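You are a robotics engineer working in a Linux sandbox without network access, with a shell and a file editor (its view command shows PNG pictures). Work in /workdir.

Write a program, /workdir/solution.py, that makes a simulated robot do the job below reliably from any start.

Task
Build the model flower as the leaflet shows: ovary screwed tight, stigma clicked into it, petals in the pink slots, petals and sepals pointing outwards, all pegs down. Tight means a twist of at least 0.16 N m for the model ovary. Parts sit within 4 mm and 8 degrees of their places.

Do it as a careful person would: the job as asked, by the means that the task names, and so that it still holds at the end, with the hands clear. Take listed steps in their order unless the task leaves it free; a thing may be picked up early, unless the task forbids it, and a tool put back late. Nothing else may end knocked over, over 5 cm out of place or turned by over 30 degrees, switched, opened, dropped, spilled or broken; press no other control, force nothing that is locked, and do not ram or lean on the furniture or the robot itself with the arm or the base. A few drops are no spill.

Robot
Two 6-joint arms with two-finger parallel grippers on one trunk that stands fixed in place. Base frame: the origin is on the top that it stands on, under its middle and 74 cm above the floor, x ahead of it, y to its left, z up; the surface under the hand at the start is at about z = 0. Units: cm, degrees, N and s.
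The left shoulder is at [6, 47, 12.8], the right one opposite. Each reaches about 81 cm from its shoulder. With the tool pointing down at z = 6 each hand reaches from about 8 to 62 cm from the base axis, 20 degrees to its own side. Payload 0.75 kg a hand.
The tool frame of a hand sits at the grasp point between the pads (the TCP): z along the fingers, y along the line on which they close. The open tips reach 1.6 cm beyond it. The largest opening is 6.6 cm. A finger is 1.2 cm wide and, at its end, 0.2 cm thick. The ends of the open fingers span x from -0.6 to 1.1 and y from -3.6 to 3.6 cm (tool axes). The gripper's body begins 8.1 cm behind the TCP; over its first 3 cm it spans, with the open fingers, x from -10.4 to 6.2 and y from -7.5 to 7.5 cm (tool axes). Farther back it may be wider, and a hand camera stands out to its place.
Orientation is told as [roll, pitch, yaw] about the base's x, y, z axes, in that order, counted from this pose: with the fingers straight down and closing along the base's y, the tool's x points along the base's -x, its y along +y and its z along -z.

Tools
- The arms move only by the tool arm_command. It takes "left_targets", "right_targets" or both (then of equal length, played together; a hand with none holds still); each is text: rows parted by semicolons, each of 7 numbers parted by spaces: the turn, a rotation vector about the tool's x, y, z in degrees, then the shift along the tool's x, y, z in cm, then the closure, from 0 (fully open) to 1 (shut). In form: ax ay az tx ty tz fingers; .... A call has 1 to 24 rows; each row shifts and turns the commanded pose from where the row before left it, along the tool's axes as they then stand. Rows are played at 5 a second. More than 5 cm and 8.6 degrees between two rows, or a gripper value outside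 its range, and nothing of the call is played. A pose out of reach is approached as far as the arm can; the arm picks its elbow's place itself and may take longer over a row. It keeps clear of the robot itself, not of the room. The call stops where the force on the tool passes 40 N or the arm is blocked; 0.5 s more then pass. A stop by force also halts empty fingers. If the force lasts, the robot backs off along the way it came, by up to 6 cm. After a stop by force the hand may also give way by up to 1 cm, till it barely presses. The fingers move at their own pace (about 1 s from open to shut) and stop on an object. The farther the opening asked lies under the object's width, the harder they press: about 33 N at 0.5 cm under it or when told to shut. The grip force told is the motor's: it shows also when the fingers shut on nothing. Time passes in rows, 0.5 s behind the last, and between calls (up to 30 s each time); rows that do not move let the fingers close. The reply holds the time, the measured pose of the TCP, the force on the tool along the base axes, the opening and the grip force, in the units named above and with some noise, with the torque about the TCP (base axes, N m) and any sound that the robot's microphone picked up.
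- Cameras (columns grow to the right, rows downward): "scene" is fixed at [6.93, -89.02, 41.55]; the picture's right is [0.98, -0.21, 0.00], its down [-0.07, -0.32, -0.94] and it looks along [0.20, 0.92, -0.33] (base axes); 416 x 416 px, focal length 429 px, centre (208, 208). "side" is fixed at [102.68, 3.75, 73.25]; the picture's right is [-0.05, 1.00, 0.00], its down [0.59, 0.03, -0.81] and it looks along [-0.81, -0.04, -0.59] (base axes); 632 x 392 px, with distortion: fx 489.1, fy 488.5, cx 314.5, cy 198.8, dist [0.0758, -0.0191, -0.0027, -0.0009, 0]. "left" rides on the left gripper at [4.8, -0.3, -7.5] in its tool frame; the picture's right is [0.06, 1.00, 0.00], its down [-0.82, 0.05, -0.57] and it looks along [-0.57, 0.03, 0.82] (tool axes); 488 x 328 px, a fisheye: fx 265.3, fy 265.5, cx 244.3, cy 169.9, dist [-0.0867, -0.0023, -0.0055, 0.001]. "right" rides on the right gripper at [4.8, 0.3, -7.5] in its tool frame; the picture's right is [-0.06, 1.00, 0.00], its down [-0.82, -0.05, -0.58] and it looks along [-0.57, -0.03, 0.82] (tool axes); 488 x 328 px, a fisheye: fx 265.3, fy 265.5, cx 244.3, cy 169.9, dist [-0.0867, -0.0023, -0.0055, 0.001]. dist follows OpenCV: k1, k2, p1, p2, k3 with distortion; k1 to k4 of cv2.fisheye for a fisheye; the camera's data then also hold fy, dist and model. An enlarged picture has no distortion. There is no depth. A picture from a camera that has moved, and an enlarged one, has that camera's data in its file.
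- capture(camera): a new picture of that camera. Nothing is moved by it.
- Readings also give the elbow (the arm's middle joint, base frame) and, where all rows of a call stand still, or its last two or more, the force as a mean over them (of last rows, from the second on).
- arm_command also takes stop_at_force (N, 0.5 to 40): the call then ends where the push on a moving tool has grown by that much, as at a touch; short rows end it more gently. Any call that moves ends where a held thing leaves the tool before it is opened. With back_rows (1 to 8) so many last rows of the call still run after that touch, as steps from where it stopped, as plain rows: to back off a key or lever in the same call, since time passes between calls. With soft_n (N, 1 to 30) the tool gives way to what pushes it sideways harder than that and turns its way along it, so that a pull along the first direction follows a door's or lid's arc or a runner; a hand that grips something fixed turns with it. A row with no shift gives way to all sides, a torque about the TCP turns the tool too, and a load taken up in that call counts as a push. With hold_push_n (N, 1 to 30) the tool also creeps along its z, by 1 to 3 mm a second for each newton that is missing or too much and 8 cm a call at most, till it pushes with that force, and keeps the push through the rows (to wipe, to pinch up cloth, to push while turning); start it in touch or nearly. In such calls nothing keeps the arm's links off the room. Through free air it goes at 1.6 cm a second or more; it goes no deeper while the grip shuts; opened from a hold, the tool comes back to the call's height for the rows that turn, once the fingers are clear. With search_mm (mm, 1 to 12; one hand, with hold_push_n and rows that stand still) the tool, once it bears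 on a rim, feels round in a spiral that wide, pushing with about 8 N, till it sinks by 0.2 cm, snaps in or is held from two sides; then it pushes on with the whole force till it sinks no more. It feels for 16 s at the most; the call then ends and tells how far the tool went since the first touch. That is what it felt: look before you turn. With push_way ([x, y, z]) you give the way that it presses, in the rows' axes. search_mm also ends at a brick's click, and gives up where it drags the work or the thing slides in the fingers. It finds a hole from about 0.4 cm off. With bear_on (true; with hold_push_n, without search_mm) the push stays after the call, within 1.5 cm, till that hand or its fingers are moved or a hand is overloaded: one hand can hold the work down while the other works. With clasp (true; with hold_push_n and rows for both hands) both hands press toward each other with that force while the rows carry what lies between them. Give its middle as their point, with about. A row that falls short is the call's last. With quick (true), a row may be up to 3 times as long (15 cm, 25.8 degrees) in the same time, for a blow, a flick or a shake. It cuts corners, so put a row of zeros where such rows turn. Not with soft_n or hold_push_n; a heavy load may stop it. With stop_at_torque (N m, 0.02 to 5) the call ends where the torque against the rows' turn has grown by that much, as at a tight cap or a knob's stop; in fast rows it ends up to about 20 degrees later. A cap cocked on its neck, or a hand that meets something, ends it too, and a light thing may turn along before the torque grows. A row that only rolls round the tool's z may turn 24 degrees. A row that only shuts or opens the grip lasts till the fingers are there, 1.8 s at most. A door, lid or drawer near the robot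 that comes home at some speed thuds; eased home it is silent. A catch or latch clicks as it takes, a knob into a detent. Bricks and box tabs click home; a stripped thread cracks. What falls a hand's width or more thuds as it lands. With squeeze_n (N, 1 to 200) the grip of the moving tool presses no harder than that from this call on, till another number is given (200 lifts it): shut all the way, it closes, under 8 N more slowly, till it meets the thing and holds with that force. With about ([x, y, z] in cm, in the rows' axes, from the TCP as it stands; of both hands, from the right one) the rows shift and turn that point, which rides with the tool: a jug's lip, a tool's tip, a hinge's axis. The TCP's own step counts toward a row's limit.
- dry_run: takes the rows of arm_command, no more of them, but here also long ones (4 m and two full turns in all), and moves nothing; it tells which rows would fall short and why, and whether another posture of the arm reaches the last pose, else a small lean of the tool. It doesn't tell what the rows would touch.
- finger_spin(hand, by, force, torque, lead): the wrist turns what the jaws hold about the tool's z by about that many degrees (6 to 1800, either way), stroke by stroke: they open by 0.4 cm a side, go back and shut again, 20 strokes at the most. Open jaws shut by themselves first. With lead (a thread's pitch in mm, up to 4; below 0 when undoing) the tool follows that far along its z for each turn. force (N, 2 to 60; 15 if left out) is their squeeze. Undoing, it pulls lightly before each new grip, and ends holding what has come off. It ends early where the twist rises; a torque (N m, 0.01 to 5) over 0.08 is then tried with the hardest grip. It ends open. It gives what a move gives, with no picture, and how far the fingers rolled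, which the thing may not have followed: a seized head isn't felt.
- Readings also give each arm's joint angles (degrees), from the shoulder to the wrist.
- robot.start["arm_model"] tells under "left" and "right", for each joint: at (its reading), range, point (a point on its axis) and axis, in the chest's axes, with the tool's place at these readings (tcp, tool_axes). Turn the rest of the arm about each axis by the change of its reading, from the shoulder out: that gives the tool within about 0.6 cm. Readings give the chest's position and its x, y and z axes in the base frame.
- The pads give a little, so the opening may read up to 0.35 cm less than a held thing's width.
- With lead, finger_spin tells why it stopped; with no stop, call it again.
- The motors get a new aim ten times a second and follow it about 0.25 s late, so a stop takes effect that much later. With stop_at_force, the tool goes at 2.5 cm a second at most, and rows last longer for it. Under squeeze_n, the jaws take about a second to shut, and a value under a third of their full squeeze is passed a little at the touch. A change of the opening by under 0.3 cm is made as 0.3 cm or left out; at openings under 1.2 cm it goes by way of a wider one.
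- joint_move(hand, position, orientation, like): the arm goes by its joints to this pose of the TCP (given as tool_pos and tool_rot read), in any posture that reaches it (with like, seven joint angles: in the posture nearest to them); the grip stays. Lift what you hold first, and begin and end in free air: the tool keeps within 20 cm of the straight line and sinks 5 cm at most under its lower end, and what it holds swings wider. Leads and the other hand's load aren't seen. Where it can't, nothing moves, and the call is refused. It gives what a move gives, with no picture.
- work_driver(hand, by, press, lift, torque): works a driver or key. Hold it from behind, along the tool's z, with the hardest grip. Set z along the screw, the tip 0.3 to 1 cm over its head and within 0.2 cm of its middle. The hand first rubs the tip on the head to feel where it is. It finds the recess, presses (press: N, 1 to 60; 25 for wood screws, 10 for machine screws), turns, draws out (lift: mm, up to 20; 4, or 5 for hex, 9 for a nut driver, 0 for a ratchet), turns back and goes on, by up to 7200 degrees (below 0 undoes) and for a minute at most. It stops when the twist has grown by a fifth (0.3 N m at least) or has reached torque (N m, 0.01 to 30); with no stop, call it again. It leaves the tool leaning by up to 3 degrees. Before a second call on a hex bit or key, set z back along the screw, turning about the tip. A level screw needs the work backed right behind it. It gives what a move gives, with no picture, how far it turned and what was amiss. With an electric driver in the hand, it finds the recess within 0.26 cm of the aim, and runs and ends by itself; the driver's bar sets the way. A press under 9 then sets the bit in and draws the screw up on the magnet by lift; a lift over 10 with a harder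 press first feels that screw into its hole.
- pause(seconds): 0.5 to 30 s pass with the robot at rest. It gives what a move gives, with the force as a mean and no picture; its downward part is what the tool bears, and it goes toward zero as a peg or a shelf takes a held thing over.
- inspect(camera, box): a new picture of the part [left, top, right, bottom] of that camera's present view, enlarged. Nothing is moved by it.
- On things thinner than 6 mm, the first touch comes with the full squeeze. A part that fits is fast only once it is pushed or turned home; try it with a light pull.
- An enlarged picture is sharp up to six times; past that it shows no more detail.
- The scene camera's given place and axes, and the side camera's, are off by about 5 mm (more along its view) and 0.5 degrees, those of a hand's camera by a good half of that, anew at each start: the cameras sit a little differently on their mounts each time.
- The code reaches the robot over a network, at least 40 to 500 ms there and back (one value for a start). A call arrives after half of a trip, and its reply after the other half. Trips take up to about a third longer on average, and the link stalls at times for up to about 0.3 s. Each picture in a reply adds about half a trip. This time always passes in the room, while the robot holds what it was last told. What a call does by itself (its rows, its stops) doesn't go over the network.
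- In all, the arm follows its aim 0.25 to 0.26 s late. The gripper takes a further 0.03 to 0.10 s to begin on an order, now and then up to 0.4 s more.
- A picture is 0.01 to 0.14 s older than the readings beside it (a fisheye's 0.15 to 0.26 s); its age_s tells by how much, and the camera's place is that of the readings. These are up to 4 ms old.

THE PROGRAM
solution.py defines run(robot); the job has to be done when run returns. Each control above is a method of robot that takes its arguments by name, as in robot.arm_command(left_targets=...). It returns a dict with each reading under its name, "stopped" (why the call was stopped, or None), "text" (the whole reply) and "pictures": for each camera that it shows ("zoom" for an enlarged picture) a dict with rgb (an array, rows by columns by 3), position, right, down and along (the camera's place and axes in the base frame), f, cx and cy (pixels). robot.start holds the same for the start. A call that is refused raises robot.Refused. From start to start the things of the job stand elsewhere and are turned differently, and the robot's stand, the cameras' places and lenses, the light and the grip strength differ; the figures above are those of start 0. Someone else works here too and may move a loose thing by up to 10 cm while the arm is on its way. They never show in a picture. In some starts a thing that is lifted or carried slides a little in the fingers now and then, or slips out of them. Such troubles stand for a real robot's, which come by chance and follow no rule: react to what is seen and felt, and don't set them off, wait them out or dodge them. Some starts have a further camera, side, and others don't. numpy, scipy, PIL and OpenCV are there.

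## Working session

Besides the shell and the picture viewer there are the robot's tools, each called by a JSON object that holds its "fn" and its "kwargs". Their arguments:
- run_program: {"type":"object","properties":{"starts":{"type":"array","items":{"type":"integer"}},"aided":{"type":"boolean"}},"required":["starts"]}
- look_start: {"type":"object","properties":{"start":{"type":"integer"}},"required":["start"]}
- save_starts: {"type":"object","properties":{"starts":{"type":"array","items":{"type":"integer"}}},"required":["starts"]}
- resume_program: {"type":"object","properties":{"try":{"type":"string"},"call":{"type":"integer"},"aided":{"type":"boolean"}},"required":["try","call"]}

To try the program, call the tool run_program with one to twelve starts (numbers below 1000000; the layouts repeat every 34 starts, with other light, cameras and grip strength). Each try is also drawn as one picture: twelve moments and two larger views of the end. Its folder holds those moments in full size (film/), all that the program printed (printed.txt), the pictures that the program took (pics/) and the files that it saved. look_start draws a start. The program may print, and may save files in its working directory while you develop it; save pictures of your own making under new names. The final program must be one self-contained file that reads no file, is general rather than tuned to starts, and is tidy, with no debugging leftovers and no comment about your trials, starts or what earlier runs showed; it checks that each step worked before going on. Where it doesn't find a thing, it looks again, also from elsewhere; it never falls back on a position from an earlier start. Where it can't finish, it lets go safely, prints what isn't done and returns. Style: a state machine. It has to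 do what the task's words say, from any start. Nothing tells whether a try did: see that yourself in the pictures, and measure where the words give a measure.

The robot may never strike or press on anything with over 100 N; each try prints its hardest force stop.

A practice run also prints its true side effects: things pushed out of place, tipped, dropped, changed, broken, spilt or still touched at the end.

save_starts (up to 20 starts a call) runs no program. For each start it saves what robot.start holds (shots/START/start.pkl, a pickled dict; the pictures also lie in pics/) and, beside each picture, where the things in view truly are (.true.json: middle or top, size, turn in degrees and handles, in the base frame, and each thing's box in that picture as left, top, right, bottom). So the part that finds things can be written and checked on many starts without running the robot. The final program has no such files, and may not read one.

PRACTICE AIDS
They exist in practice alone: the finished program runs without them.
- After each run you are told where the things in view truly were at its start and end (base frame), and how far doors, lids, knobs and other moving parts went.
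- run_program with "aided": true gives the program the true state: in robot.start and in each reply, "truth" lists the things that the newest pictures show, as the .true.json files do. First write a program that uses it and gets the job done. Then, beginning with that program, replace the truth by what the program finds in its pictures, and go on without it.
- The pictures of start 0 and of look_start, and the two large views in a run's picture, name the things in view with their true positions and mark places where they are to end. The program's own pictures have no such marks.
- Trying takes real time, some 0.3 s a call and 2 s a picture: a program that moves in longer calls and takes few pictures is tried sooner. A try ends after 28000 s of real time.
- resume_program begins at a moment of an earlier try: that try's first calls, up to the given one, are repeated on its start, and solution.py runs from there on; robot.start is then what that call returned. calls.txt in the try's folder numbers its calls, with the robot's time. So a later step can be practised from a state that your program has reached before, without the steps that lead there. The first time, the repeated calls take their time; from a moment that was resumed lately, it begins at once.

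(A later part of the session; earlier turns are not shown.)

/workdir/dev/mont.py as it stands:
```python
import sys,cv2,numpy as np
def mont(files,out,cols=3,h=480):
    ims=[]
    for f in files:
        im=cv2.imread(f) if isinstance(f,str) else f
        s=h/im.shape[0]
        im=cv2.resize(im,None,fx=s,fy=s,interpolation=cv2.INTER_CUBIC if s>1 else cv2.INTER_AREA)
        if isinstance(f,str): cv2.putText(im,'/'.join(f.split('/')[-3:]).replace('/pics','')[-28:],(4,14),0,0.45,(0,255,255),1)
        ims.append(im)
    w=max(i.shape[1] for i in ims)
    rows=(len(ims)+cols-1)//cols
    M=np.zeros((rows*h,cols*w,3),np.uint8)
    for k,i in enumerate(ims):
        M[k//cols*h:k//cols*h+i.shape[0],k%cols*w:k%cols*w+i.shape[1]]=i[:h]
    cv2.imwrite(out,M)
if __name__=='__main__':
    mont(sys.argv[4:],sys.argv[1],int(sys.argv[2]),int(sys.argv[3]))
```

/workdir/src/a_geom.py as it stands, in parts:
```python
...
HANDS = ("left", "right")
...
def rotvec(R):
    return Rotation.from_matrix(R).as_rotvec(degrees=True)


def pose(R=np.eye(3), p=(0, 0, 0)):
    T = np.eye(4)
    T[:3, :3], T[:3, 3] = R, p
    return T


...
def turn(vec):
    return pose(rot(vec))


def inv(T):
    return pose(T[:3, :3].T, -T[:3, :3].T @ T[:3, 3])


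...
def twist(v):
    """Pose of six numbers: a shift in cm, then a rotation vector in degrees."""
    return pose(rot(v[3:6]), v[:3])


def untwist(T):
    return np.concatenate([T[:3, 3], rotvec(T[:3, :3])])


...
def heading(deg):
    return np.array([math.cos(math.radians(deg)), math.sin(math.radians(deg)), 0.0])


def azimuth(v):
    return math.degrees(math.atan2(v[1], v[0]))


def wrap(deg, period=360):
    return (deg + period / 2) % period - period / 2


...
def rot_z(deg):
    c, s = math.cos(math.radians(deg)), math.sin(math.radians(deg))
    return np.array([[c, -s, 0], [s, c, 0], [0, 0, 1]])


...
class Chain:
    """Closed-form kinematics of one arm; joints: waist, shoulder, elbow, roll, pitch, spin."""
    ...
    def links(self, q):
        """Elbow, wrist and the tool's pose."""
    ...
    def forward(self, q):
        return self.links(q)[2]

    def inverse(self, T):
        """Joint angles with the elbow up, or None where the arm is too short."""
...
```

```bash
cd /workdir; ls runs; cat runs/*start2/printed.txt | cut -c1-200 | head -70
```

```text
002_start1
004_start0
005_start1
006_start10
006_start2
[  4.583  -0.247  -7.608 -27.991 -26.495  83.643] [ 5.08118986e+01  1.15927586e+01  6.78578259e+01 -3.28339880e-02
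  1.01689118e+02  5.05000683e+01] [50.8, 11.6, 0.0, 67.8, 0.0, 101.7, 50.5] 11.22834564327268 30.592487639941936 29.998869978717526 19.97397056170856
[  4.854   0.201  -7.499 -26.789 -28.57   90.207] [4.99941444e+01 5.58833388e+00 7.58146799e+01 4.10321352e-02
 9.98004424e+01 5.02944207e+01] [50.0, 5.6, 0.0, 75.8, 0.1, 99.8, 50.2] 11.225141786319266 30.592687034649305 30.00376143086064 19.974368575752276
left [22. 36. 26.] err [-0.03 -0.06  0.04] [-0.3 -0.1  0.1] F [0.8, -2.6, 1.9] w 6.59 t 1.5 None n 4 3.6s
right [27.21  3.2  28.17] err [ 0.05 -0.05 -0.09] [-0.5 -0.2 -0.5] F [-2.7, -8.2, -4.4] w 6.59 t 5.4 None n 16 9.7s
right [28.48 -5.11 23.64] err [-0.3   0.29 -0.51] [-0.6  0.1  0.2] F [1.4, 4.1, 0.9] w 6.59 t 7.5 None n 5 4.5s
right [21.33  5.83 22.59] err [-0.25  0.02 -0.25] [-0.7 -0.2  0.7] F [-1.1, -9.5, -1.2] w 6.59 t 9.7 None n 6 5.0s
right [19.08  4.35 22.81] err [-0.08  0.35 -1.08] [-1.6 -0.1  0.1] F [0.0, 7.4, 1.8] w 6.59 t 11.3 None n 3 3.4s
right [29.2   1.5  19.86] err [ 0.07 -0.09 -0.05] [-0.6 -0.2  0.3] F [-2.8, -8.3, -1.9] w 6.59 t 13.4 None n 5 4.6s
right [27.18  1.02 20.39] err [-0.03  0.29 -0.91] [-1.  -0.   0.6] F [2.2, 6.5, 1.7] w 6.59 t 15.0 None n 3 3.5s
right [26.46  3.11 21.94] err [ 0.06 -0.05 -0.1 ] [-0.4 -0.3  0.2] F [-1.8, -9.3, -3.2] w 6.59 t 16.7 None n 3 3.3s
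right [28.03  1.96 19.62] err [0.16 0.14 0.32] [ 0.1 -0.4  0.3] F [0.1, 1.5, 1.4] w 6.59 t 18.3 None n 3 3.4s
right [28.54  0.58 20.88] err [ 0.01  0.35 -0.95] [-1.3  0.   0.6] F [2.2, 8.1, 2.0] w 6.59 t 20.0 None n 3 3.4s
right [22.58  0.08 23.27] err [-0.05  0.22 -0.79] [-0.9 -0.2  0.3] F [0.4, 6.8, 0.8] w 6.59 t 21.9 None n 4 4.0s
right [27.42  1.05 23.1 ] err [-0.07 -0.02  0.01] [-0.5 -0.1  0.7] F [-2.3, -9.9, -3.0] w 6.59 t 23.9 None n 5 4.4s
right [28.06 -1.44 22.49] err [ 0.01  0.31 -0.84] [-1.  -0.1  0.5] F [1.2, 7.4, 1.7] w 6.59 t 25.6 None n 3 3.4s
right [22.97 -0.41 20.73] err [-0.09  0.3  -0.84] [-0.9 -0.1  0.3] F [0.8, 5.9, 0.2] w 6.59 t 27.5 None n 4 3.4s
right [27.06 -6.09 27.03] err [-0.04  0.19 -0.9 ] [-1.2  0.1  0.6] F [1.6, 2.1, -0.2] w 6.59 t 30.1 None n 8 5.5s
right [26.79 -5.71 28.37] err [ 0.16 -0.18 -0.05] [-0.2  0.   0.1] F [-1.9, -5.4, -4.2] w 6.59 t 31.7 None n 3 3.2s
right [24.78 -4.78 25.78] err [-0.01  0.22 -0.73] [-0.6 -0.1  0.6] F [3.6, 4.8, 1.9] w 6.59 t 34.4 None n 8 4.9s
right [25.79 -1.93 22.64] err [ 0.02 -0.29 -0.14] [-0.2 -0.1  0.1] F [-3.4, -6.7, -3.5] w 6.59 t 36.0 None n 3 2.8s
right [27.43  1.55 21.17] err [ 0.22 -0.21 -0.06] [-0.2 -0.1  0. ] F [-1.8, -5.0, -1.7] w 6.59 t 38.2 None n 6 5.9s
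right [29.19 -2.84 24.1 ] err [ 0.04  0.17 -0.65] [-1.   0.   0.8] F [3.7, 4.6, 0.5] w 6.59 t 40.2 None n 5 3.2s
right [28.94 -0.72 22.23] err [-0.07 -0.35 -0.03] [-0.1 -0.3  0.4] F [-2.4, -5.2, -3.0] w 6.59 t 41.9 None n 3 2.7s
right [26.47 -1.82 19.66] err [ 0.15 -0.09 -0.59] [-0.9 -0.1  0.2] F [2.0, 4.5, 1.1] w 6.59 t 43.5 None n 3 2.7s
right [21.65 -0.21 27.  ] err [ 0.03 -0.38 -0.27] [-0.4 -0.5 -0. ] F [-1.0, -5.1, -3.0] w 6.59 t 45.3 None n 4 3.3s
right [25.3  1.1 17. ] err [-0.2  -0.11 -0.02] [-0.4 -0.4 -0.1] F [-3.2, -7.6, -2.8] w 6.59 t 48.0 None n 8 4.8s
right [25.4  1.1 17. ] err [-0.26 -0.02 -0.15] [-0.4 -0.3 -0. ] F [-3.3, -7.0, -3.2] w 6.59 t 49.2 None n 1 1.8s
right [25.5  1.1 17. ] err [-0.32  0.02 -0.15] [-0.4 -0.3  0.1] F [-3.8, -8.2, -2.3] w 6.59 t 50.1 None n 1 1.5s
right [25.6  1.1 17. ] err [-0.27 -0.01 -0.13] [-0.4 -0.3  0.1] F [-3.3, -8.3, -2.3] w 6.59 t 51.0 None n 1 1.5s
right [25.7  1.1 17. ] err [-0.24 -0.05 -0.14] [-0.4 -0.3  0.1] F [-3.2, -6.8, -2.0] w 6.59 t 52.0 None n 1 1.8s
right [25.6  1.1 17. ] err [-0.15 -0.05 -0.09] [-0.5 -0.3  0.1] F [-1.9, -6.9, -3.1] w 6.59 t 52.9 None n 1 1.3s
right [25.5  1.1 17. ] err [-0.03 -0.02 -0.09] [-0.4 -0.3  0.1] F [0.2, -0.8, -0.9] w 6.59 t 53.8 None n 1 1.3s
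right [25.4  1.1 17. ] err [ 0.07 -0.02 -0.1 ] [-0.4 -0.3  0.1] F [-0.5, -1.8, 0.5] w 6.59 t 54.7 None n 1 1.3s
right [25.3  1.1 17. ] err [ 0.2   0.04 -0.11] [-0.2 -0.4  0.1] F [1.3, 4.2, 2.6] w 6.59 t 55.7 None n 1 1.4s
right [25.3  1.1 17.1] err [ 0.2   0.03 -0.23] [-0.3 -0.4  0.1] F [1.2, 0.6, 0.3] w 6.59 t 56.6 None n 1 1.4s
right [25.3  1.1 17.2] err [ 0.18 -0.02 -0.34] [-0.4 -0.3  0.1] F [-1.0, -1.1, -1.5] w 6.59 t 57.5 None n 1 1.8s
right [25.3  1.1 17.3] err [ 0.11 -0.1  -0.44] [-0.7 -0.2  0.1] F [-2.6, -3.9, -2.0] w 6.59 t 58.4 None n 1 1.4s
right [25.3  1.1 17.4] err [ 0.12 -0.09 -0.35] [-0.6 -0.2  0.1] F [-3.1, -6.7, -2.1] w 6.59 t 59.3 None n 1 1.4s
right [25.3  1.1 17.3] err [ 0.12 -0.08 -0.24] [-0.6 -0.2  0.1] F [-2.9, -5.4, -2.4] w 6.59 t 60.3 None n 1 1.9s
right [25.3  1.1 17.2] err [ 0.13 -0.05 -0.13] [-0.5 -0.3  0.1] F [-1.6, -2.9, -2.1] w 6.59 t 61.2 None n 1 1.9s
right [25.3  1.1 17.1] err [ 0.17  0.03 -0.06] [-0.2 -0.4  0.1] F [0.8, 3.3, 1.4] w 6.59 t 62.1 None n 1 1.8s
right [25.3  1.1 17. ] err [ 0.19  0.07 -0.08] [-0.2 -0.4  0.1] F [2.0, 4.1, 1.6] w 6.59 t 63.0 None n 1 2.2s
[25.48, 1.16, 16.9]
[25.47, 1.15, 16.87]
[25.45, 1.15, 16.85]
right [25.3  1.1 17. ] err [ 0.15  0.08 -0.35] [-0.3 -0.4  0.1] F [1.8, 4.6, 2.7] w 4.0 t 69.5 None n 1 3.2s
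right [25.3  1.1 17. ] err [ 0.15  0.07 -0.35] [-0.3 -0.4  0.1] F [1.8, 5.1, 2.7] w 4.0 t 70.5 None n 1 1.8s
right [25.3  1.1 17. ] err [ 0.04 -0.12 -0.28] [-0.8 -0.   0.1] F [-2.6, -7.2, -1.6] w 1.6 t 72.0 None n 1 3.0s
right [25.3  1.1 17. ] err [ 0.04 -0.11 -0.27] [-0.8 -0.   0.1] F [-2.2, -5.6, -2.3] w 1.6 t 73.0 None n 1 2.0s
right [25.3  1.1 17. ] err [ 0.13  0.07 -0.28] [-0.3 -0.3  0.1] F [0.8, 3.3, 1.9] w 0.0 t 74.4 None n 1 2.8s
right [25.3  1.1 17. ] err [ 0.13  0.07 -0.28] [-0.3 -0.3  0.1] F [1.2, 3.1, 1.7] w 0.0 t 75.3 None n 1 2.3s
right [ 22. -36.  26.] err [ 0.13  0.13 -0.13] [ 0.7 -0.2  0. ] F [1.5, 3.1, 2.1] w 6.59 t 77.8 None n 7 4.7s
left [28.01 -0.83 20.69] err [-0.04  0.21 -0.03] [0.4 0.2 0.3] F [-2.5, 5.2, -1.5] w 6.59 t 81.7 None n 16 6.2s
left [28.68  5.7  26.04] err [ 0.05 -0.16 -0.48] [ 1.  -0.2 -0.4] F [3.2, -5.0, 1.5] w 6.59 t 83.5 None n 4 3.8s
left [28.29  2.86 28.63] err [-0.07  0.32 -0.13] [ 0.2 -0.2 -0.1] F [-1.8, 6.1, -4.3] w 6.59 t 85.1 None n 3 3.2s
left [29.41  3.94 24.68] err [ 0.04 -0.21 -0.59] [ 1.1 -0.2 -0.4] F [3.3, -5.9, 2.2] w 6.59 t 86.7 None n 3 2.8s
left [28.75  0.36 24.31] err [-0.18  0.02 -0.17] [ 0.4 -0.  -0.5] F [-2.5, 6.9, -2.5] w 6.59 t 88.3 None n 3 2.3s
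left [25.5   1.31 22.2 ] err [-0.02 -0.28 -0.7 ] [ 1.  -0.1 -0.1] F [1.2, -6.1, 1.9] w 6.59 t 90.1 None n 4 3.4s
left [32.03  4.34 28.4 ] err [-0.14  0.06  0.03] [ 0.3 -0.4 -0.3] F [-2.7, 4.4, -3.4] w 6.59 t 92.1 None n 5 4.1s
left [26.54 -0.64 29.14] err [-0.27 -0.12  0.1 ] [ 0.3 -0.3 -0.3] F [-0.2, 0.6, -0.2] w 6.59 t 94.0 None n 4 3.2s
left [28.75  1.28 24.67] err [-0.06 -0.09  0.5 ] [-0.3 -0.6 -0.3] F [0.8, -2.1, 2.5] w 6.59 t 95.8 None n 4 2.6s
left [31.55  5.01 23.88] err [ 0.23 -0.09 -0.66] [0.8 0.1 0.2] F [3.5, -7.2, 1.9] w 6.59 t 97.6 None n 4 3.4s
left [28.52  4.88 26.52] err [ 0.1  -0.39 -0.58] [ 0.8 -0.  -0.2] F [2.6, -6.3, 2.1] w 6.59 t 99.2 None n 3 2.9s
left [25.17  4.75 20.22] err [ 0.25 -0.05 -0.48] [ 0.9 -0.2  0.4] F [1.6, -4.5, 0.7] w 6.59 t 101.2 None n 5 3.7s
left [21.89  3.54 23.24] err [-0.07  0.25 -0.16] [ 0.5 -0.3 -0.3] F [-0.2, 5.3, -1.8] w 6.59 t 103.1 None n 4 2.7s
left [24.16  8.44 24.64] err [-0.22 -0.22 -0.27] [ 0.7 -0.5  0. ] F [-0.1, -4.1, 0.5] w 6.59 t 104.9 None n 4 3.6s
left [24.8   1.13 20.72] err [0.17 0.15 0.05] [ 0.3 -0.3 -0.1] F [-1.7, 7.4, -1.1] w 6.59 t 106.7 None n 4 3.4s
left [24.35  5.6  25.08] err [ 0.06 -0.22 -0.58] [ 0.9  0.1 -0.6] F [3.2, -6.4, 2.5] w 6.59 t 109.5 None n 9 4.5s
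```

```bash
cd /workdir
cd runs/006_start10/pics; python3 /workdir/dev/mont.py /workdir/view/a.png 6 300 $(ls *zoom.png | head -12);
```

```text
(no output)
```

View /workdir/view/a.png

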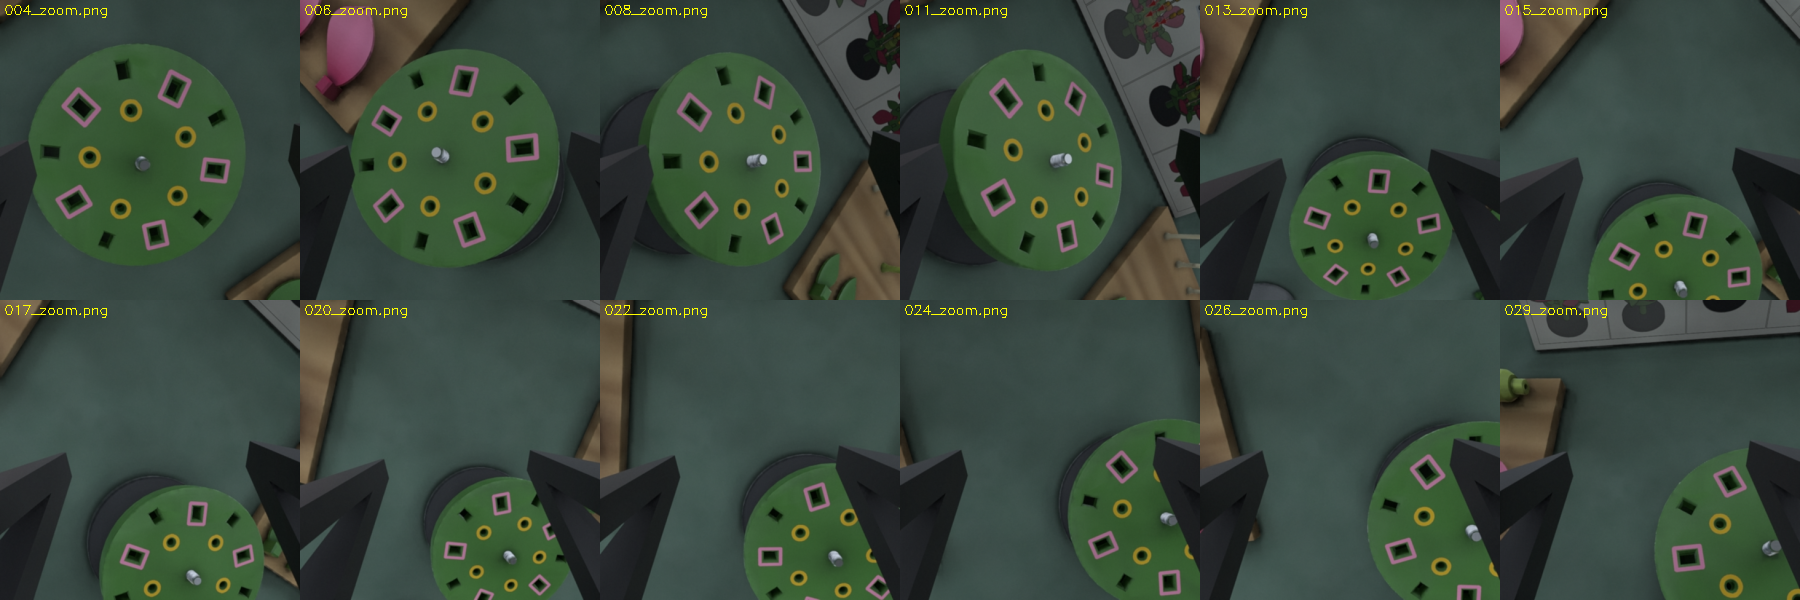

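```bash
cd /workdir; cat > dev/common.py <<'E'
import sys,os,pickle,glob,json,time
sys.path.insert(0,'/workdir/dev')
from mont import mont
for _f in sorted(glob.glob('/workdir/src/*.py')): exec(compile(open(_f).read(),_f,'exec'))
np.set_printoptions(precision=3,suppress=True,linewidth=170)
DOWN=np.diag([-1.,1,-1])
def campose(p): 
    U,_,V=np.linalg.svd(np.column_stack([p['right'],p['down'],p['along']])); return pose(U@V,p['position'])
def toolcam(st,h):
    m=st['arm_model'][h]; U,_,V=np.linalg.svd(np.array(m['tool_axes']).T)
    return inv(pose(U@V,np.array(m['tcp'])+st['chest position']))@campose(st['pictures'][h])
def save(name,rgb): cv2.imwrite('/workdir/view/'+name+'.png',np.ascontiguousarray(rgb[...,::-1]))
E
cat > dev/disc1.py <<'E'
from common import *
from scipy.optimize import least_squares
st,log=pickle.load(open('runs/006_start2/log.pkl','rb'))
pics=[l for l in log if l[0]=='pic' and l[2]=='disc']
S=np.array([28.3,1.1]);
def blobs(rgb):
    hsv=cv2.cvtColor(rgb,cv2.COLOR_RGB2HSV).astype(int); r,g,b=rgb.astype(float).transpose(2,0,1)
    out={}
    for n,m in (('y',(r>g*0.98)&(b<0.6*g)&(r>60)),('p',(r>g*1.05)&(b>0.9*g)&(r>60))):
        cs,hi=cv2.findContours(m.astype(np.uint8),cv2.RETR_CCOMP,cv2.CHAIN_APPROX_NONE)
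        out[n]=[]
        for c,k in zip(cs,hi[0]):
            if k[3]<0 and k[2]>=0 and cv2.contourArea(c)>150 and cv2.contourArea(c)<5000 and cv2.contourArea(c)>0.9*cv2.contourArea(cv2.convexHull(c)):
                M=cv2.moments(c); out[n].append((M['m10']/M['m00'],M['m01']/M['m00']))
    return out
obs=[]
for l in pics:
    p=l[4]; C=campose(p); B=blobs(p['rgb']); W={}
    for n in 'yp':
        u=np.array(B[n]).reshape(-1,2); d=np.column_stack([(u[:,0]-p['cx'])/p['f'],(u[:,1]-p['cy'])/p['f'],np.ones(len(u))])@C[:3,:3].T
        w=C[:3,3]+d*((11-C[2,3])/d[:,2])[:,None]; k=np.linalg.norm(w[:,:2]-S,axis=1)<9; W[n]=(u[k],w[k])
    if len(W['y'][0])!=5: continue
    c=W['y'][1].mean(0)
    o=[]
    for n,off in (('y',0),('p',36)):
        for u,w in zip(*W[n]):
            if n=='y' and not o: a0=wrap(azimuth(w-c)-(-132+90+36),72); 
            k=round((azimuth(w-c)-(-132+90+36+a0)-off)/72); o.append((n,k*72+off,u))
    obs.append((l,o)); 
    if len(obs)<4: print(c,a0,[np.linalg.norm(W[n][1]-c,axis=1).mean() for n in 'yp'])
pickle.dump(obs,open('dev/obs.pkl','wb'))
print(len(obs))
def fit(l,o,ry,rp):
    p=l[4]; K=np.array([[p['f'],0,p['cx']],[0,p['f'],p['cy']],[0,0,1]])
    X=np.array([heading(a)*(ry if n=='y' else rp) for n,a,u in o]); U=np.array([u for n,a,u in o])
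    _,rv,tv=cv2.solvePnP(X,U,K,None,flags=cv2.SOLVEPNP_IPPE); rv,tv=cv2.solvePnPRefineLM(X,U,K,None,rv,tv)
    e=cv2.projectPoints(X,rv,tv,K,None)[0][:,0]-U
    return pose(cv2.Rodrigues(rv)[0],tv[:,0]),np.sqrt((e**2).mean()),K
for rp in (5.2,5.3,5.35,5.4,5.45,5.5,5.6): print(rp,np.mean([fit(l,o,3.2,rp)[1] for l,o in obs]))
E
python3 dev/disc1.py
```

```text
[27.784  3.273 11.   ] -4.815314652732951 [np.float64(3.418650383030639), np.float64(5.179798193611093)]
[27.725  3.572 11.   ] -3.443460594900131 [np.float64(3.703280188029287), np.float64(5.611312757117981)]
[27.709  3.156 11.   ] -3.6113967985823763 [np.float64(3.3692587848454694), np.float64(5.109470741869598)]
44
5.2 2.2606063105441607
5.3 2.8675014348541374
5.35 3.1647470448448987
5.4 3.4579351530742573
5.45 3.747128020059209
5.5 4.032389222766207
5.6 4.591372213944201
```

```bash
cd /workdir; cat > dev/disc2.py <<'E'
from common import *
from scipy.optimize import least_squares
st,log=pickle.load(open('runs/006_start2/log.pkl','rb'))
obs=pickle.load(open('dev/obs.pkl','rb'))
def fit(l,o,ry,rp):
    p=l[4]; K=np.array([[p['f'],0,p['cx']],[0,p['f'],p['cy']],[0,0,1]])
    X=np.array([heading(a)*(ry if n=='y' else rp) for n,a,u in o]); U=np.array([u for n,a,u in o])
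    _,rv,tv=cv2.solvePnP(X,U,K,None,flags=cv2.SOLVEPNP_IPPE); rv,tv=cv2.solvePnPRefineLM(X,U,K,None,rv,tv)
    e=cv2.projectPoints(X,rv,tv,K,None)[0][:,0]-U
    return pose(cv2.Rodrigues(rv)[0],tv[:,0]),np.sqrt((e**2).mean()),K
for rp in (4.9,4.95,5.0,5.05,5.1): print(rp,np.median([fit(l,o,3.3,rp)[1] for l,o in obs]))
acc=[]
for l,o in obs:
    T,e,K=fit(l,o,3.3,5.0)
    if e>0.5 or -T[2,2]<0.93: continue
    for k in range(5):
        Tk=T@turn([0,0,72*k])
        H=K@np.column_stack([Tk[:3,0],Tk[:3,1],Tk[:3,3]])@np.array([[0.008,0,0],[0,-0.008,4.6],[0,0,1]])
        acc.append(cv2.warpPerspective(l[4]['rgb'],H,(1000,700),flags=cv2.WARP_INVERSE_MAP|cv2.INTER_CUBIC))
im=np.median(acc,axis=0).astype(np.uint8); print(len(acc))
for x in range(8): cv2.line(im,(x*125,690),(x*125,700),(255,255,255))
save('a',im)
f=im.astype(float)
def prof(a,b,n=1000):
    P=np.linspace(a,b,n); return cv2.remap(f,(P[:,0]/0.008).astype(np.float32)[None],((4.6-P[:,1])/0.008).astype(np.float32)[None],cv2.INTER_LINEAR)[0]
def edges(a,b,lo,hi):
    v=cv2.GaussianBlur(prof(a,b),(0,0),3); g=np.linalg.norm(np.gradient(v,axis=0),axis=1); s=np.linspace(lo,hi,1000)
    print([(round(s[i],3),round(g[i],1)) for i in range(1,999) if g[i]>g[i-1] and g[i]>=g[i+1] and g[i]>0.5 and g[i]==g[max(0,i-8):i+9].max()])
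edges([2,0],[7.9,0],2,7.9); edges([3.3,-.9],[3.3,.9],-.9,.9); edges([5.5,-.9],[5.5,.9],-.9,.9)
d=heading(36)[:2]; n=heading(126)[:2]
edges(3*d,7.5*d,3,7.5); edges(5*d-n,5*d+n,-1,1)
E
python3 dev/disc2.py
```

```text
4.9 0.6944734400831654
4.95 0.3612180288886634
5.0 0.09048544038471737
5.05 0.33145733060671445
5.1 0.6511570261185139
135
[(np.float64(2.62), np.float64(6.9)), (np.float64(2.898), np.float64(9.3)), (np.float64(3.022), np.float64(5.7)), (np.float64(3.494), np.float64(3.1)), (np.float64(3.701), np.float64(8.5)), (np.float64(3.984), np.float64(6.8)), (np.float64(5.148), np.float64(7.7)), (np.float64(6.128), np.float64(3.5)), (np.float64(6.311), np.float64(2.0)), (np.float64(7.061), np.float64(2.2))]
[(np.float64(-0.678), np.float64(2.6)), (np.float64(-0.395), np.float64(3.0)), (np.float64(-0.284), np.float64(0.7)), (np.float64(-0.233), np.float64(1.0)), (np.float64(-0.172), np.float64(0.6)), (np.float64(0.23), np.float64(1.2)), (np.float64(0.277), np.float64(0.8)), (np.float64(0.295), np.float64(0.8)), (np.float64(0.399), np.float64(3.0)), (np.float64(0.68), np.float64(2.5))]
[(np.float64(-0.372), np.float64(2.0)), (np.float64(-0.325), np.float64(1.8)), (np.float64(-0.289), np.float64(1.3)), (np.float64(0.356), np.float64(2.8))]
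[(np.float64(4.041), np.float64(6.5)), (np.float64(4.311), np.float64(6.9)), (np.float64(4.459), np.float64(6.8)), (np.float64(5.293), np.float64(0.7)), (np.float64(5.437), np.float64(2.6)), (np.float64(5.676), np.float64(6.7)), (np.float64(5.95), np.float64(6.4)), (np.float64(7.059), np.float64(2.0))]
[(np.float64(-0.802), np.float64(3.1)), (np.float64(-0.54), np.float64(3.0)), (np.float64(-0.373), np.float64(1.4)), (np.float64(-0.339), np.float64(2.3)), (np.float64(0.315), np.float64(2.5)), (np.float64(0.375), np.float64(1.6)), (np.float64(0.538), np.float64(3.1)), (np.float64(0.81), np.float64(3.1))]
```

View /workdir/view/a.png

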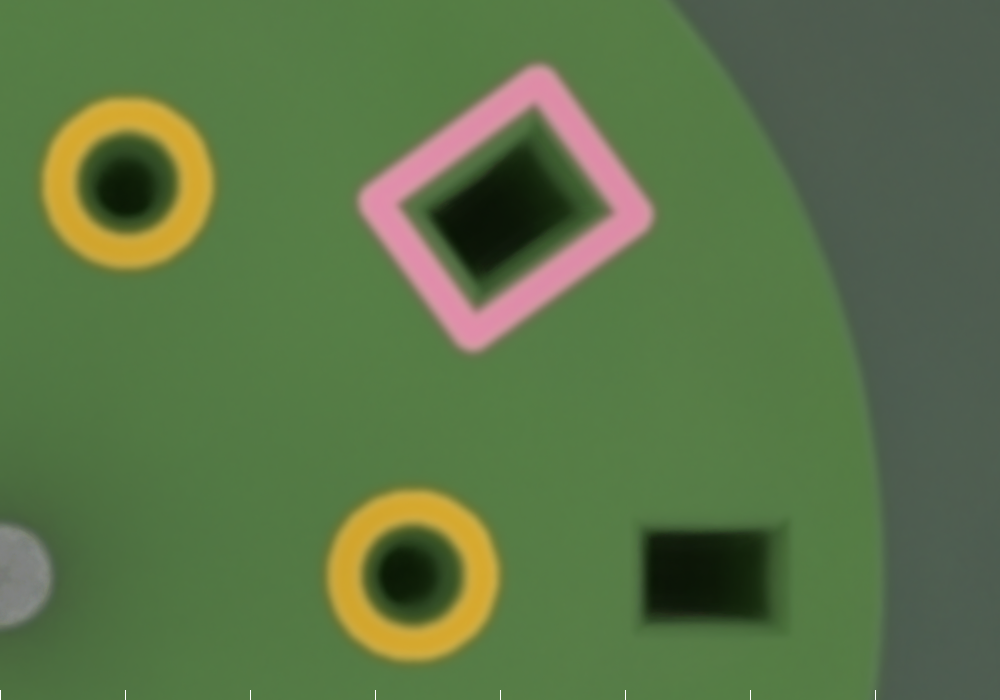

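```bash
cd /workdir; cat > dev/kin1.py <<'E'
from common import *
from scipy.optimize import least_squares
st,log=pickle.load(open('runs/006_start2/log.pkl','rb'))
obs=pickle.load(open('dev/obs.pkl','rb'))
def fit(l,o,ry=3.3,rp=5.0):
    p=l[4]; K=np.array([[p['f'],0,p['cx']],[0,p['f'],p['cy']],[0,0,1]])
    X=np.array([heading(a)*(ry if n=='y' else rp) for n,a,u in o]); U=np.array([u for n,a,u in o])
    _,rv,tv=cv2.solvePnP(X,U,K,None,flags=cv2.SOLVEPNP_IPPE); rv,tv=cv2.solvePnPRefineLM(X,U,K,None,rv,tv)
    e=cv2.projectPoints(X,rv,tv,K,None)[0][:,0]-U
    return pose(cv2.Rodrigues(rv)[0],tv[:,0]),np.sqrt((e**2).mean()),K
def torques(ch,q):
    # gravity torque shapes
    e,w,T=ch.links(q); com=w+T[:3,2]*9
    def U(q):
        e,w,T=ch.links(q); return 0.8*(e[2]*0.6)+0.7*(e[2]*0.4+w[2]*0.6)+0.9*(w+T[:3,2]*9+T[:3,0]*-0.5)[2]
    return np.array([-(U(q+d*0.01)-U(q-d*0.01))/np.radians(0.02) for d in np.eye(6)])*0.0981
for h in HANDS:
    ch=Chain(h,st); tc=toolcam(st,h); D=[]
    for l,o in obs:
        if l[1]!=h: continue
        T,e,K=fit(l,o)
        if e>0.3: continue
        Tr=campose(l[4])@inv(tc); D.append((ch.inverse(Tr),Tr,T))
    S0=pose(rot_z(-132+126),[28.3,1.1,11])
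    for q,Tr,T in D:
        Tt=S0@inv(T)@inv(tc); qt=ch.inverse(Tt)
        print(h,np.round(q),'dp',np.round(Tt[:3,3]-Tr[:3,3],2),'dr',np.round(rotvec(Tt[:3,:3]@Tr[:3,:3].T),1),'dq',np.round(qt-q,2))
    for name,mask in (('off',[]),('off+flex',[1,2,3,4]),):
        def res(x):
            S=pose(rot_z(-6+x[0]),[28.3+x[1],1.1+x[2],11+x[3]]); E=twist(x[4:10]); r=[x[0]/.3*.03,x[1],x[2],*(x[4:7]/.3*.03),*(x[7:10]/.3*.03),*(x[10:]*0.003)]
            for q,Tr,T in D:
                dq=x[10:16].copy(); tq=torques(ch,q)
                for i,j in enumerate(mask): dq[j]+=x[16+i]*tq[j]
                d=untwist(inv(S)@ch.forward(q+dq)@tc@E@T); r+=[*d[:3],*(d[3:]*0.2)]
            return np.array(r)
        s=least_squares(res,np.zeros(16+len(mask))); r=s.fun[-6*len(D):].reshape(-1,6)*[1,1,1,5,5,5]
        print(name,'S',s.x[:4],'cam',s.x[4:10],'dq',s.x[10:16],s.x[16:],'rms',np.sqrt((r**2).mean(0)))
    print(np.column_stack([r,[torques(ch,d[0])[1:] for d in D]]))
E
python3 dev/kin1.py
```

```text
left [  70.   26.   59.  -13.   83. -164.] dp [-0.11  0.09 -0.14] dr [0.6 0.2 2. ] dq [ 0.25  0.67 -0.89 -0.42  1.41  2.  ]
left [  61.   -1.   93.   -1.   51. -160.] dp [-0.1   0.17 -0.23] dr [0.4 1.1 1.6] dq [ 0.22  0.1  -0.02 -0.61  0.8   2.33]
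left [  67.    9.   72.  -10.   72. -153.] dp [-0.07  0.08 -0.18] dr [0.4 0.7 1.9] dq [ 0.24  0.46 -0.55 -0.47  1.15  2.1 ]
left [  63.    8.   81.   -6.   63. -145.] dp [-0.07  0.13 -0.18] dr [0.4 0.8 1.8] dq [ 0.16  0.27 -0.27 -0.38  0.91  2.13]
left [  70.   23.   58.  -16.   85. -142.] dp [-0.03  0.01 -0.13] dr [0.5 0.4 2. ] dq [ 0.14  0.93 -1.36 -0.28  1.6   1.79]
left [  77.   12.   84.  -30.   63. -139.] dp [-0.13  0.09 -0.19] dr [0.1 0.2 1.9] dq [ 0.42  0.5  -0.42 -0.58  1.25  2.18]
left [  59.   15.   61.   -2.   82. -138.] dp [-0.04  0.09 -0.14] dr [0.5 0.8 1.9] dq [ 0.12  0.42 -0.55 -0.32  1.01  2.  ]
left [  77.   28.   41.  -27.   98. -136.] dp [-0.03 -0.02 -0.15] dr [0.2 0.2 2. ] dq [ 0.13  1.3  -1.98 -0.43  1.75  1.41]
left [  72.   30.   46.  -23.   99. -108.] dp [ 0.1  -0.03  0.07] dr [0.  0.2 2. ] dq [-0.11  1.28 -2.38 -0.08  1.85  1.32]
left [  60.   18.   66.   -4.   83. -107.] dp [ 0.08  0.07 -0.11] dr [0.5 0.6 1.9] dq [-0.07  0.66 -0.9  -0.13  1.16  1.8 ]
left [ 69.  15.  68. -19.  83. -97.] dp [ 0.06  0.1  -0.11] dr [0.1 0.4 2. ] dq [-0.07  0.49 -0.62 -0.07  0.97  1.72]
left [ 78.   0. 109. -50.  42. -97.] dp [-0.08  0.11 -0.17] dr [-0.2  0.5  1.7] dq [ 0.46  0.34 -0.22 -0.32  1.31  2.07]
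left [ 89.  10.  91. -54.  76. -76.] dp [ 0.01  0.01 -0.11] dr [-0.6  0.1  1.7] dq [ 0.07  0.65 -0.68  0.04  1.05  1.53]
left [ 80.  -4. 102. -42.  61. -66.] dp [ 0.05  0.11 -0.08] dr [-0.3  0.5  1.8] dq [ 0.06  0.41 -0.47  0.02  1.07  1.57]
left [ 82.  33.  54. -40. 103. -62.] dp [ 0.05 -0.01 -0.03] dr [-0.4 -0.5  1.9] dq [-0.07  0.89 -1.37 -0.18  1.19  1.38]
left [ 63.  20.  59.   6. 100.  27.] dp [ 0.15  0.35 -0.13] dr [0.7 0.2 1.9] dq [-0.3  -0.25  0.63 -0.16  0.13  1.59]
left [65.  4. 88.  5. 73. 31.] dp [ 0.08  0.38 -0.23] dr [0.5 0.6 1.8] dq [-0.26 -0.25  0.66 -0.13  0.13  1.62]
left [ 59.  32.  33.  20. 114.  70.] dp [ 0.08  0.39 -0.12] dr [1.  0.1 1.8] dq [-0.18 -0.99  1.91 -0.48 -0.47  1.34]
left [ 69.  22.  68.  -2.  78. 112.] dp [-0.11  0.34 -0.18] dr [0.5 0.1 1.8] dq [ 0.15 -0.36  0.82 -0.46  0.13  1.99]
left [ 56.  19.  59.  19.  85. 130.] dp [-0.12  0.22 -0.17] dr [1.2 0.7 1.7] dq [ 0.24 -0.03  0.08 -0.72  0.64  2.23]
left [ 53.  12.  82.  22.  62. 164.] dp [-0.14  0.17 -0.16] dr [0.9 1.2 1.5] dq [ 0.15  0.06 -0.08 -0.58  0.74  2.3 ]
left [ 69.   4.  83.  -6.  60. 167.] dp [-0.21  0.19 -0.29] dr [0.4 0.6 1.8] dq [ 0.54 -0.05  0.39 -1.05  0.51  2.68]
left [68. 29. 60. -0. 92. 68.] dp [ 0.06  0.37 -0.09] dr [ 0.5 -0.3  1.9] dq [-0.03 -0.46  0.95 -0.47 -0.1   1.9 ]
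off S [-0.223 -0.029  0.066  0.176] cam [ 0.208  0.086 -0.199 -0.152 -0.121 -0.107] dq [-0.092  0.003  0.252 -0.202  0.449  1.565] [] rms [0.02  0.02  0.036 0.092 0.089 0.035]
off+flex S [-0.214 -0.013  0.031  0.21 ] cam [ 0.209  0.102 -0.236 -0.17  -0.12  -0.106] dq [-0.105  0.311  0.148 -0.184  0.487  1.558] [-0.029 -0.009 -0.151 -0.054] rms [0.02  0.02  0.035 0.095 0.079 0.037]
[[ 0.034 -0.023  0.002 -0.169 -0.047 -0.001  7.781  3.989  0.169  0.12   0.007]
 [-0.011 -0.015 -0.007  0.092 -0.015 -0.013  5.469  4.322 -0.008  0.44  -0.009]
 [-0.004  0.003 -0.01  -0.025 -0.033 -0.006  6.316  4.165  0.116  0.324 -0.002]
 [ 0.006  0.001 -0.003  0.102 -0.009 -0.03   6.301  4.218  0.052  0.332 -0.008]
 [ 0.008  0.005  0.001 -0.142 -0.091  0.013  7.516  3.995  0.184  0.162  0.003]
 [ 0.021 -0.011 -0.008 -0.084  0.142  0.002  6.577  4.129  0.339  0.211  0.008]
 [ 0.015  0.005  0.001  0.056  0.038 -0.014  6.833  4.032  0.001  0.254 -0.009]
 [-0.028 -0.02   0.018 -0.139  0.025  0.073  7.745  3.759  0.312  0.156  0.007]
 [-0.029  0.066 -0.143  0.143 -0.059  0.029  7.901  3.812  0.254  0.075  0.   ]
 [-0.005  0.012  0.017 -0.024  0.012 -0.022  7.094  4.035  0.01   0.171 -0.009]
 [ 0.003 -0.017  0.01   0.1    0.018 -0.004  6.755  4.037  0.22   0.184 -0.009]
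 [ 0.012 -0.005 -0.016  0.038  0.126 -0.04   5.336  4.097  0.361  0.178 -0.006]
 [-0.026 -0.024  0.039  0.004 -0.013 -0.002  6.216  3.917  0.585 -0.032 -0.006]
 [-0.023 -0.032 -0.011  0.004 -0.001 -0.061  4.949  4.16   0.422  0.195 -0.021]
 [ 0.022  0.006  0.044 -0.022  0.091 -0.003  8.15   3.758  0.469 -0.078 -0.009]
 [ 0.002 -0.002  0.033 -0.053 -0.003 -0.005  7.104  3.86  -0.067  0.041  0.004]
 [ 0.018  0.018  0.023 -0.03  -0.057 -0.003  5.742  4.125 -0.042  0.243  0.009]
 [-0.019 -0.008  0.005 -0.001  0.08  -0.004  7.802  3.536 -0.196  0.039  0.006]
 [ 0.013  0.013  0.013  0.056 -0.01   0.12   7.415  4.035  0.065  0.15   0.009]
 [-0.002 -0.003 -0.004 -0.254  0.005 -0.032  7.13   3.999 -0.227  0.205  0.001]
 [ 0.008  0.021 -0.011 -0.034 -0.077 -0.006  6.615  4.162 -0.26   0.258 -0.011]
 [ 0.02   0.024 -0.007  0.059  0.161  0.001  5.869  4.274  0.088  0.393  0.01 ]
 [-0.05   0.014  0.014  0.006  0.198 -0.044  7.919  3.9    0.046  0.017 -0.   ]]
right [  72.   31.   37.  -15.   95. -166.] dp [ 0.75 -0.97 -1.02] dr [-4.6  0.8  4.8] dq [-1.44  0.6   0.33  0.92  2.1  -6.83]
right [  62.   -3.  103.    2.   37. -156.] dp [ 0.74 -0.65 -1.38] dr [-3.9 -1.2  4.2] dq [-1.95  1.33 -0.2   2.88  2.04 -8.81]
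right [  90.   39.   44.  -48.   96. -149.] dp [ 1.09 -1.3  -0.86] dr [-6.2  1.1  1.7] dq [-1.42 -1.    3.17  0.69  0.56 -5.08]
right [  93.   28.   66.  -52.   83. -147.] dp [ 1.39 -1.33 -0.83] dr [-6.4 -0.2  1.1] dq [-1.58 -0.53  2.22  0.36  0.79 -5.36]
right [  78.   33.   49.  -29.   92. -139.] dp [ 0.82 -1.17 -0.92] dr [-5.4  1.5  3.6] dq [-1.39  0.15  1.12  0.7   1.48 -6.35]
right [  74.   33.   49.  -22.   92. -126.] dp [ 0.68 -1.08 -0.85] dr [-4.9  1.9  4.1] dq [-1.33  0.73  0.04  0.77  2.17 -6.65]
right [  72.   28.   58.  -19.   86. -116.] dp [ 0.65 -1.02 -0.89] dr [-4.6  1.6  4.4] dq [-1.34  0.83 -0.08  0.84  2.13 -6.72]
right [  88.   17.   81.  -49.   74. -102.] dp [ 1.26 -1.21 -0.97] dr [-6.3 -0.6  1.4] dq [-1.54  0.15  1.43  0.09  0.97 -5.51]
right [ 76.  38.  36. -28. 106. -97.] dp [ 0.58 -0.94 -0.84] dr [-4.7  2.6  3.9] dq [-1.26  0.28  0.92  0.9   1.44 -6.25]
right [ 72.  22.  65. -20.  82. -92.] dp [ 0.63 -0.94 -0.91] dr [-4.6  1.3  4.2] dq [-1.29  0.75  0.12  0.8   1.8  -6.57]
right [ 89.  20.  83. -53.  76. -78.] dp [ 1.29 -1.16 -0.86] dr [-6.4 -0.4  1. ] dq [-1.55  0.39  1.06  0.02  1.09 -5.49]
right [ 67.  19.  58.  -9.  99. -42.] dp [ 0.5  -0.61 -0.7 ] dr [-3.3  1.9  5.2] dq [-1.15  1.35 -0.85  0.56  2.31 -6.66]
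right [ 67.  24.  47. -10. 109. -39.] dp [ 0.5  -0.57 -0.62] dr [-3.3  2.2  5.3] dq [-1.12  1.57 -1.34  0.49  2.65 -6.73]
right [59. 15. 68. 18. 89. 42.] dp [ 0.74 -0.53 -0.65] dr [-1.1  0.4  6.2] dq [-1.38  2.15 -2.06  0.62  3.45 -6.87]
right [61. 25. 57. 14. 95. 44.] dp [ 0.77 -0.58 -0.6 ] dr [-1.3  0.9  6.2] dq [-1.26  2.25 -2.5   0.42  3.58 -6.7 ]
right [ 61.  27.  56.  13.  86. 114.] dp [ 0.75 -0.86 -0.77] dr [-1.8  0.1  6.1] dq [-1.31  1.61 -1.49  0.32  3.22 -6.95]
right [ 51.   9.  86.  32.  61. 121.] dp [ 0.55 -0.5  -0.9 ] dr [-0.9 -1.1  5.9] dq [-1.63  1.97 -1.45  1.27  3.59 -7.29]
right [ 57.  12.  81.  19.  61. 145.] dp [ 0.6  -0.7  -1.01] dr [-2.1 -0.6  5.8] dq [-1.64  1.6  -1.04  1.34  3.19 -7.49]
right [ 64.   3. 103.   8.  33. 150.] dp [ 0.91 -0.7  -1.3 ] dr [-3.6 -1.4  4.5] dq [-2.13  1.46 -0.56  3.08  2.49 -9.33]
right [ 77.   4.  85. -15.  59. 160.] dp [ 1.19 -0.96 -1.23] dr [-4.7 -1.3  3.9] dq [-2.11  0.57  0.52  1.56  1.55 -7.66]
right [68. 34. 50. -0. 95. 69.] dp [ 0.99 -0.77 -0.64] dr [-2.8  1.5  5.6] dq [-1.4   2.07 -2.32  0.15  3.36 -7.01]
off S [-1.094 -0.118 -0.227 -0.035] cam [ 0.08   0.031  0.427 -0.061 -0.035 -0.038] dq [-1.289  0.607 -0.308  0.649  2.759 -5.735] [] rms [0.028 0.038 0.042 0.123 0.194 0.078]
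off+flex S [-0.989 -0.072 -0.13  -0.047] cam [ 0.076  0.043  0.406 -0.025 -0.062 -0.057] dq [-1.341  1.088 -1.81   0.731  2.833 -5.911] [-0.029  0.288 -0.181  0.011] rms [0.029 0.039 0.033 0.174 0.204 0.06 ]
[[ 0.016 -0.03  -0.005  0.315  0.085 -0.001  7.999  3.78   0.18   0.19   0.007]
 [ 0.046 -0.003 -0.009 -0.209 -0.112 -0.113  5.211  4.333 -0.033  0.51  -0.014]
 [-0.024 -0.047  0.03  -0.121  0.24  -0.01   8.603  3.796  0.564  0.008  0.027]
 [-0.018  0.019  0.075 -0.208  0.159 -0.015  7.845  3.894  0.606 -0.024  0.029]
 [-0.018 -0.013  0.003  0.171  0.141  0.045  8.238  3.891  0.354  0.069  0.012]
 [-0.    -0.037 -0.035  0.3   -0.021  0.068  8.286  3.902  0.265  0.056  0.006]
 [-0.012 -0.025 -0.025  0.191 -0.044  0.03   7.942  3.974  0.214  0.099  0.   ]
 [-0.046  0.075  0.056 -0.161  0.312  0.048  6.913  3.977  0.546  0.027  0.005]
 [ 0.011 -0.062  0.001  0.078 -0.059 -0.024  8.465  3.711  0.307  0.021  0.001]
 [ 0.021 -0.001 -0.044 -0.034  0.024  0.018  7.412  4.023  0.234  0.138 -0.007]
 [-0.067  0.069  0.054 -0.106  0.264  0.055  7.109  3.868  0.572 -0.055 -0.004]
 [ 0.014  0.004 -0.003  0.022  0.127  0.039  7.034  3.867  0.095  0.081 -0.007]
 [ 0.028  0.013 -0.018  0.144  0.098  0.026  7.261  3.705  0.094  0.05  -0.006]
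 [ 0.019  0.041  0.029  0.17   0.104 -0.035  6.748  4.    -0.217  0.145  0.014]
 [-0.003 -0.023 -0.02   0.164  0.235  0.02   7.577  3.923 -0.159  0.081  0.009]
 [-0.03  -0.027 -0.048  0.205  0.548 -0.045  7.891  3.99  -0.142  0.132  0.003]
 [ 0.022 -0.003 -0.006  0.1   -0.056 -0.116  6.354  4.186 -0.344  0.25   0.001]
 [ 0.016 -0.021 -0.034  0.091  0.036 -0.127  6.668  4.194 -0.203  0.294 -0.001]
 [ 0.007 -0.002 -0.013 -0.175 -0.022 -0.11   5.741  4.22  -0.038  0.486  0.009]
 [ 0.018  0.029  0.025 -0.177  0.079 -0.019  5.892  4.274  0.2    0.377  0.019]
 [-0.054 -0.092 -0.013  0.19   0.417  0.021  8.338  3.882  0.048  0.013 -0.   ]]
```

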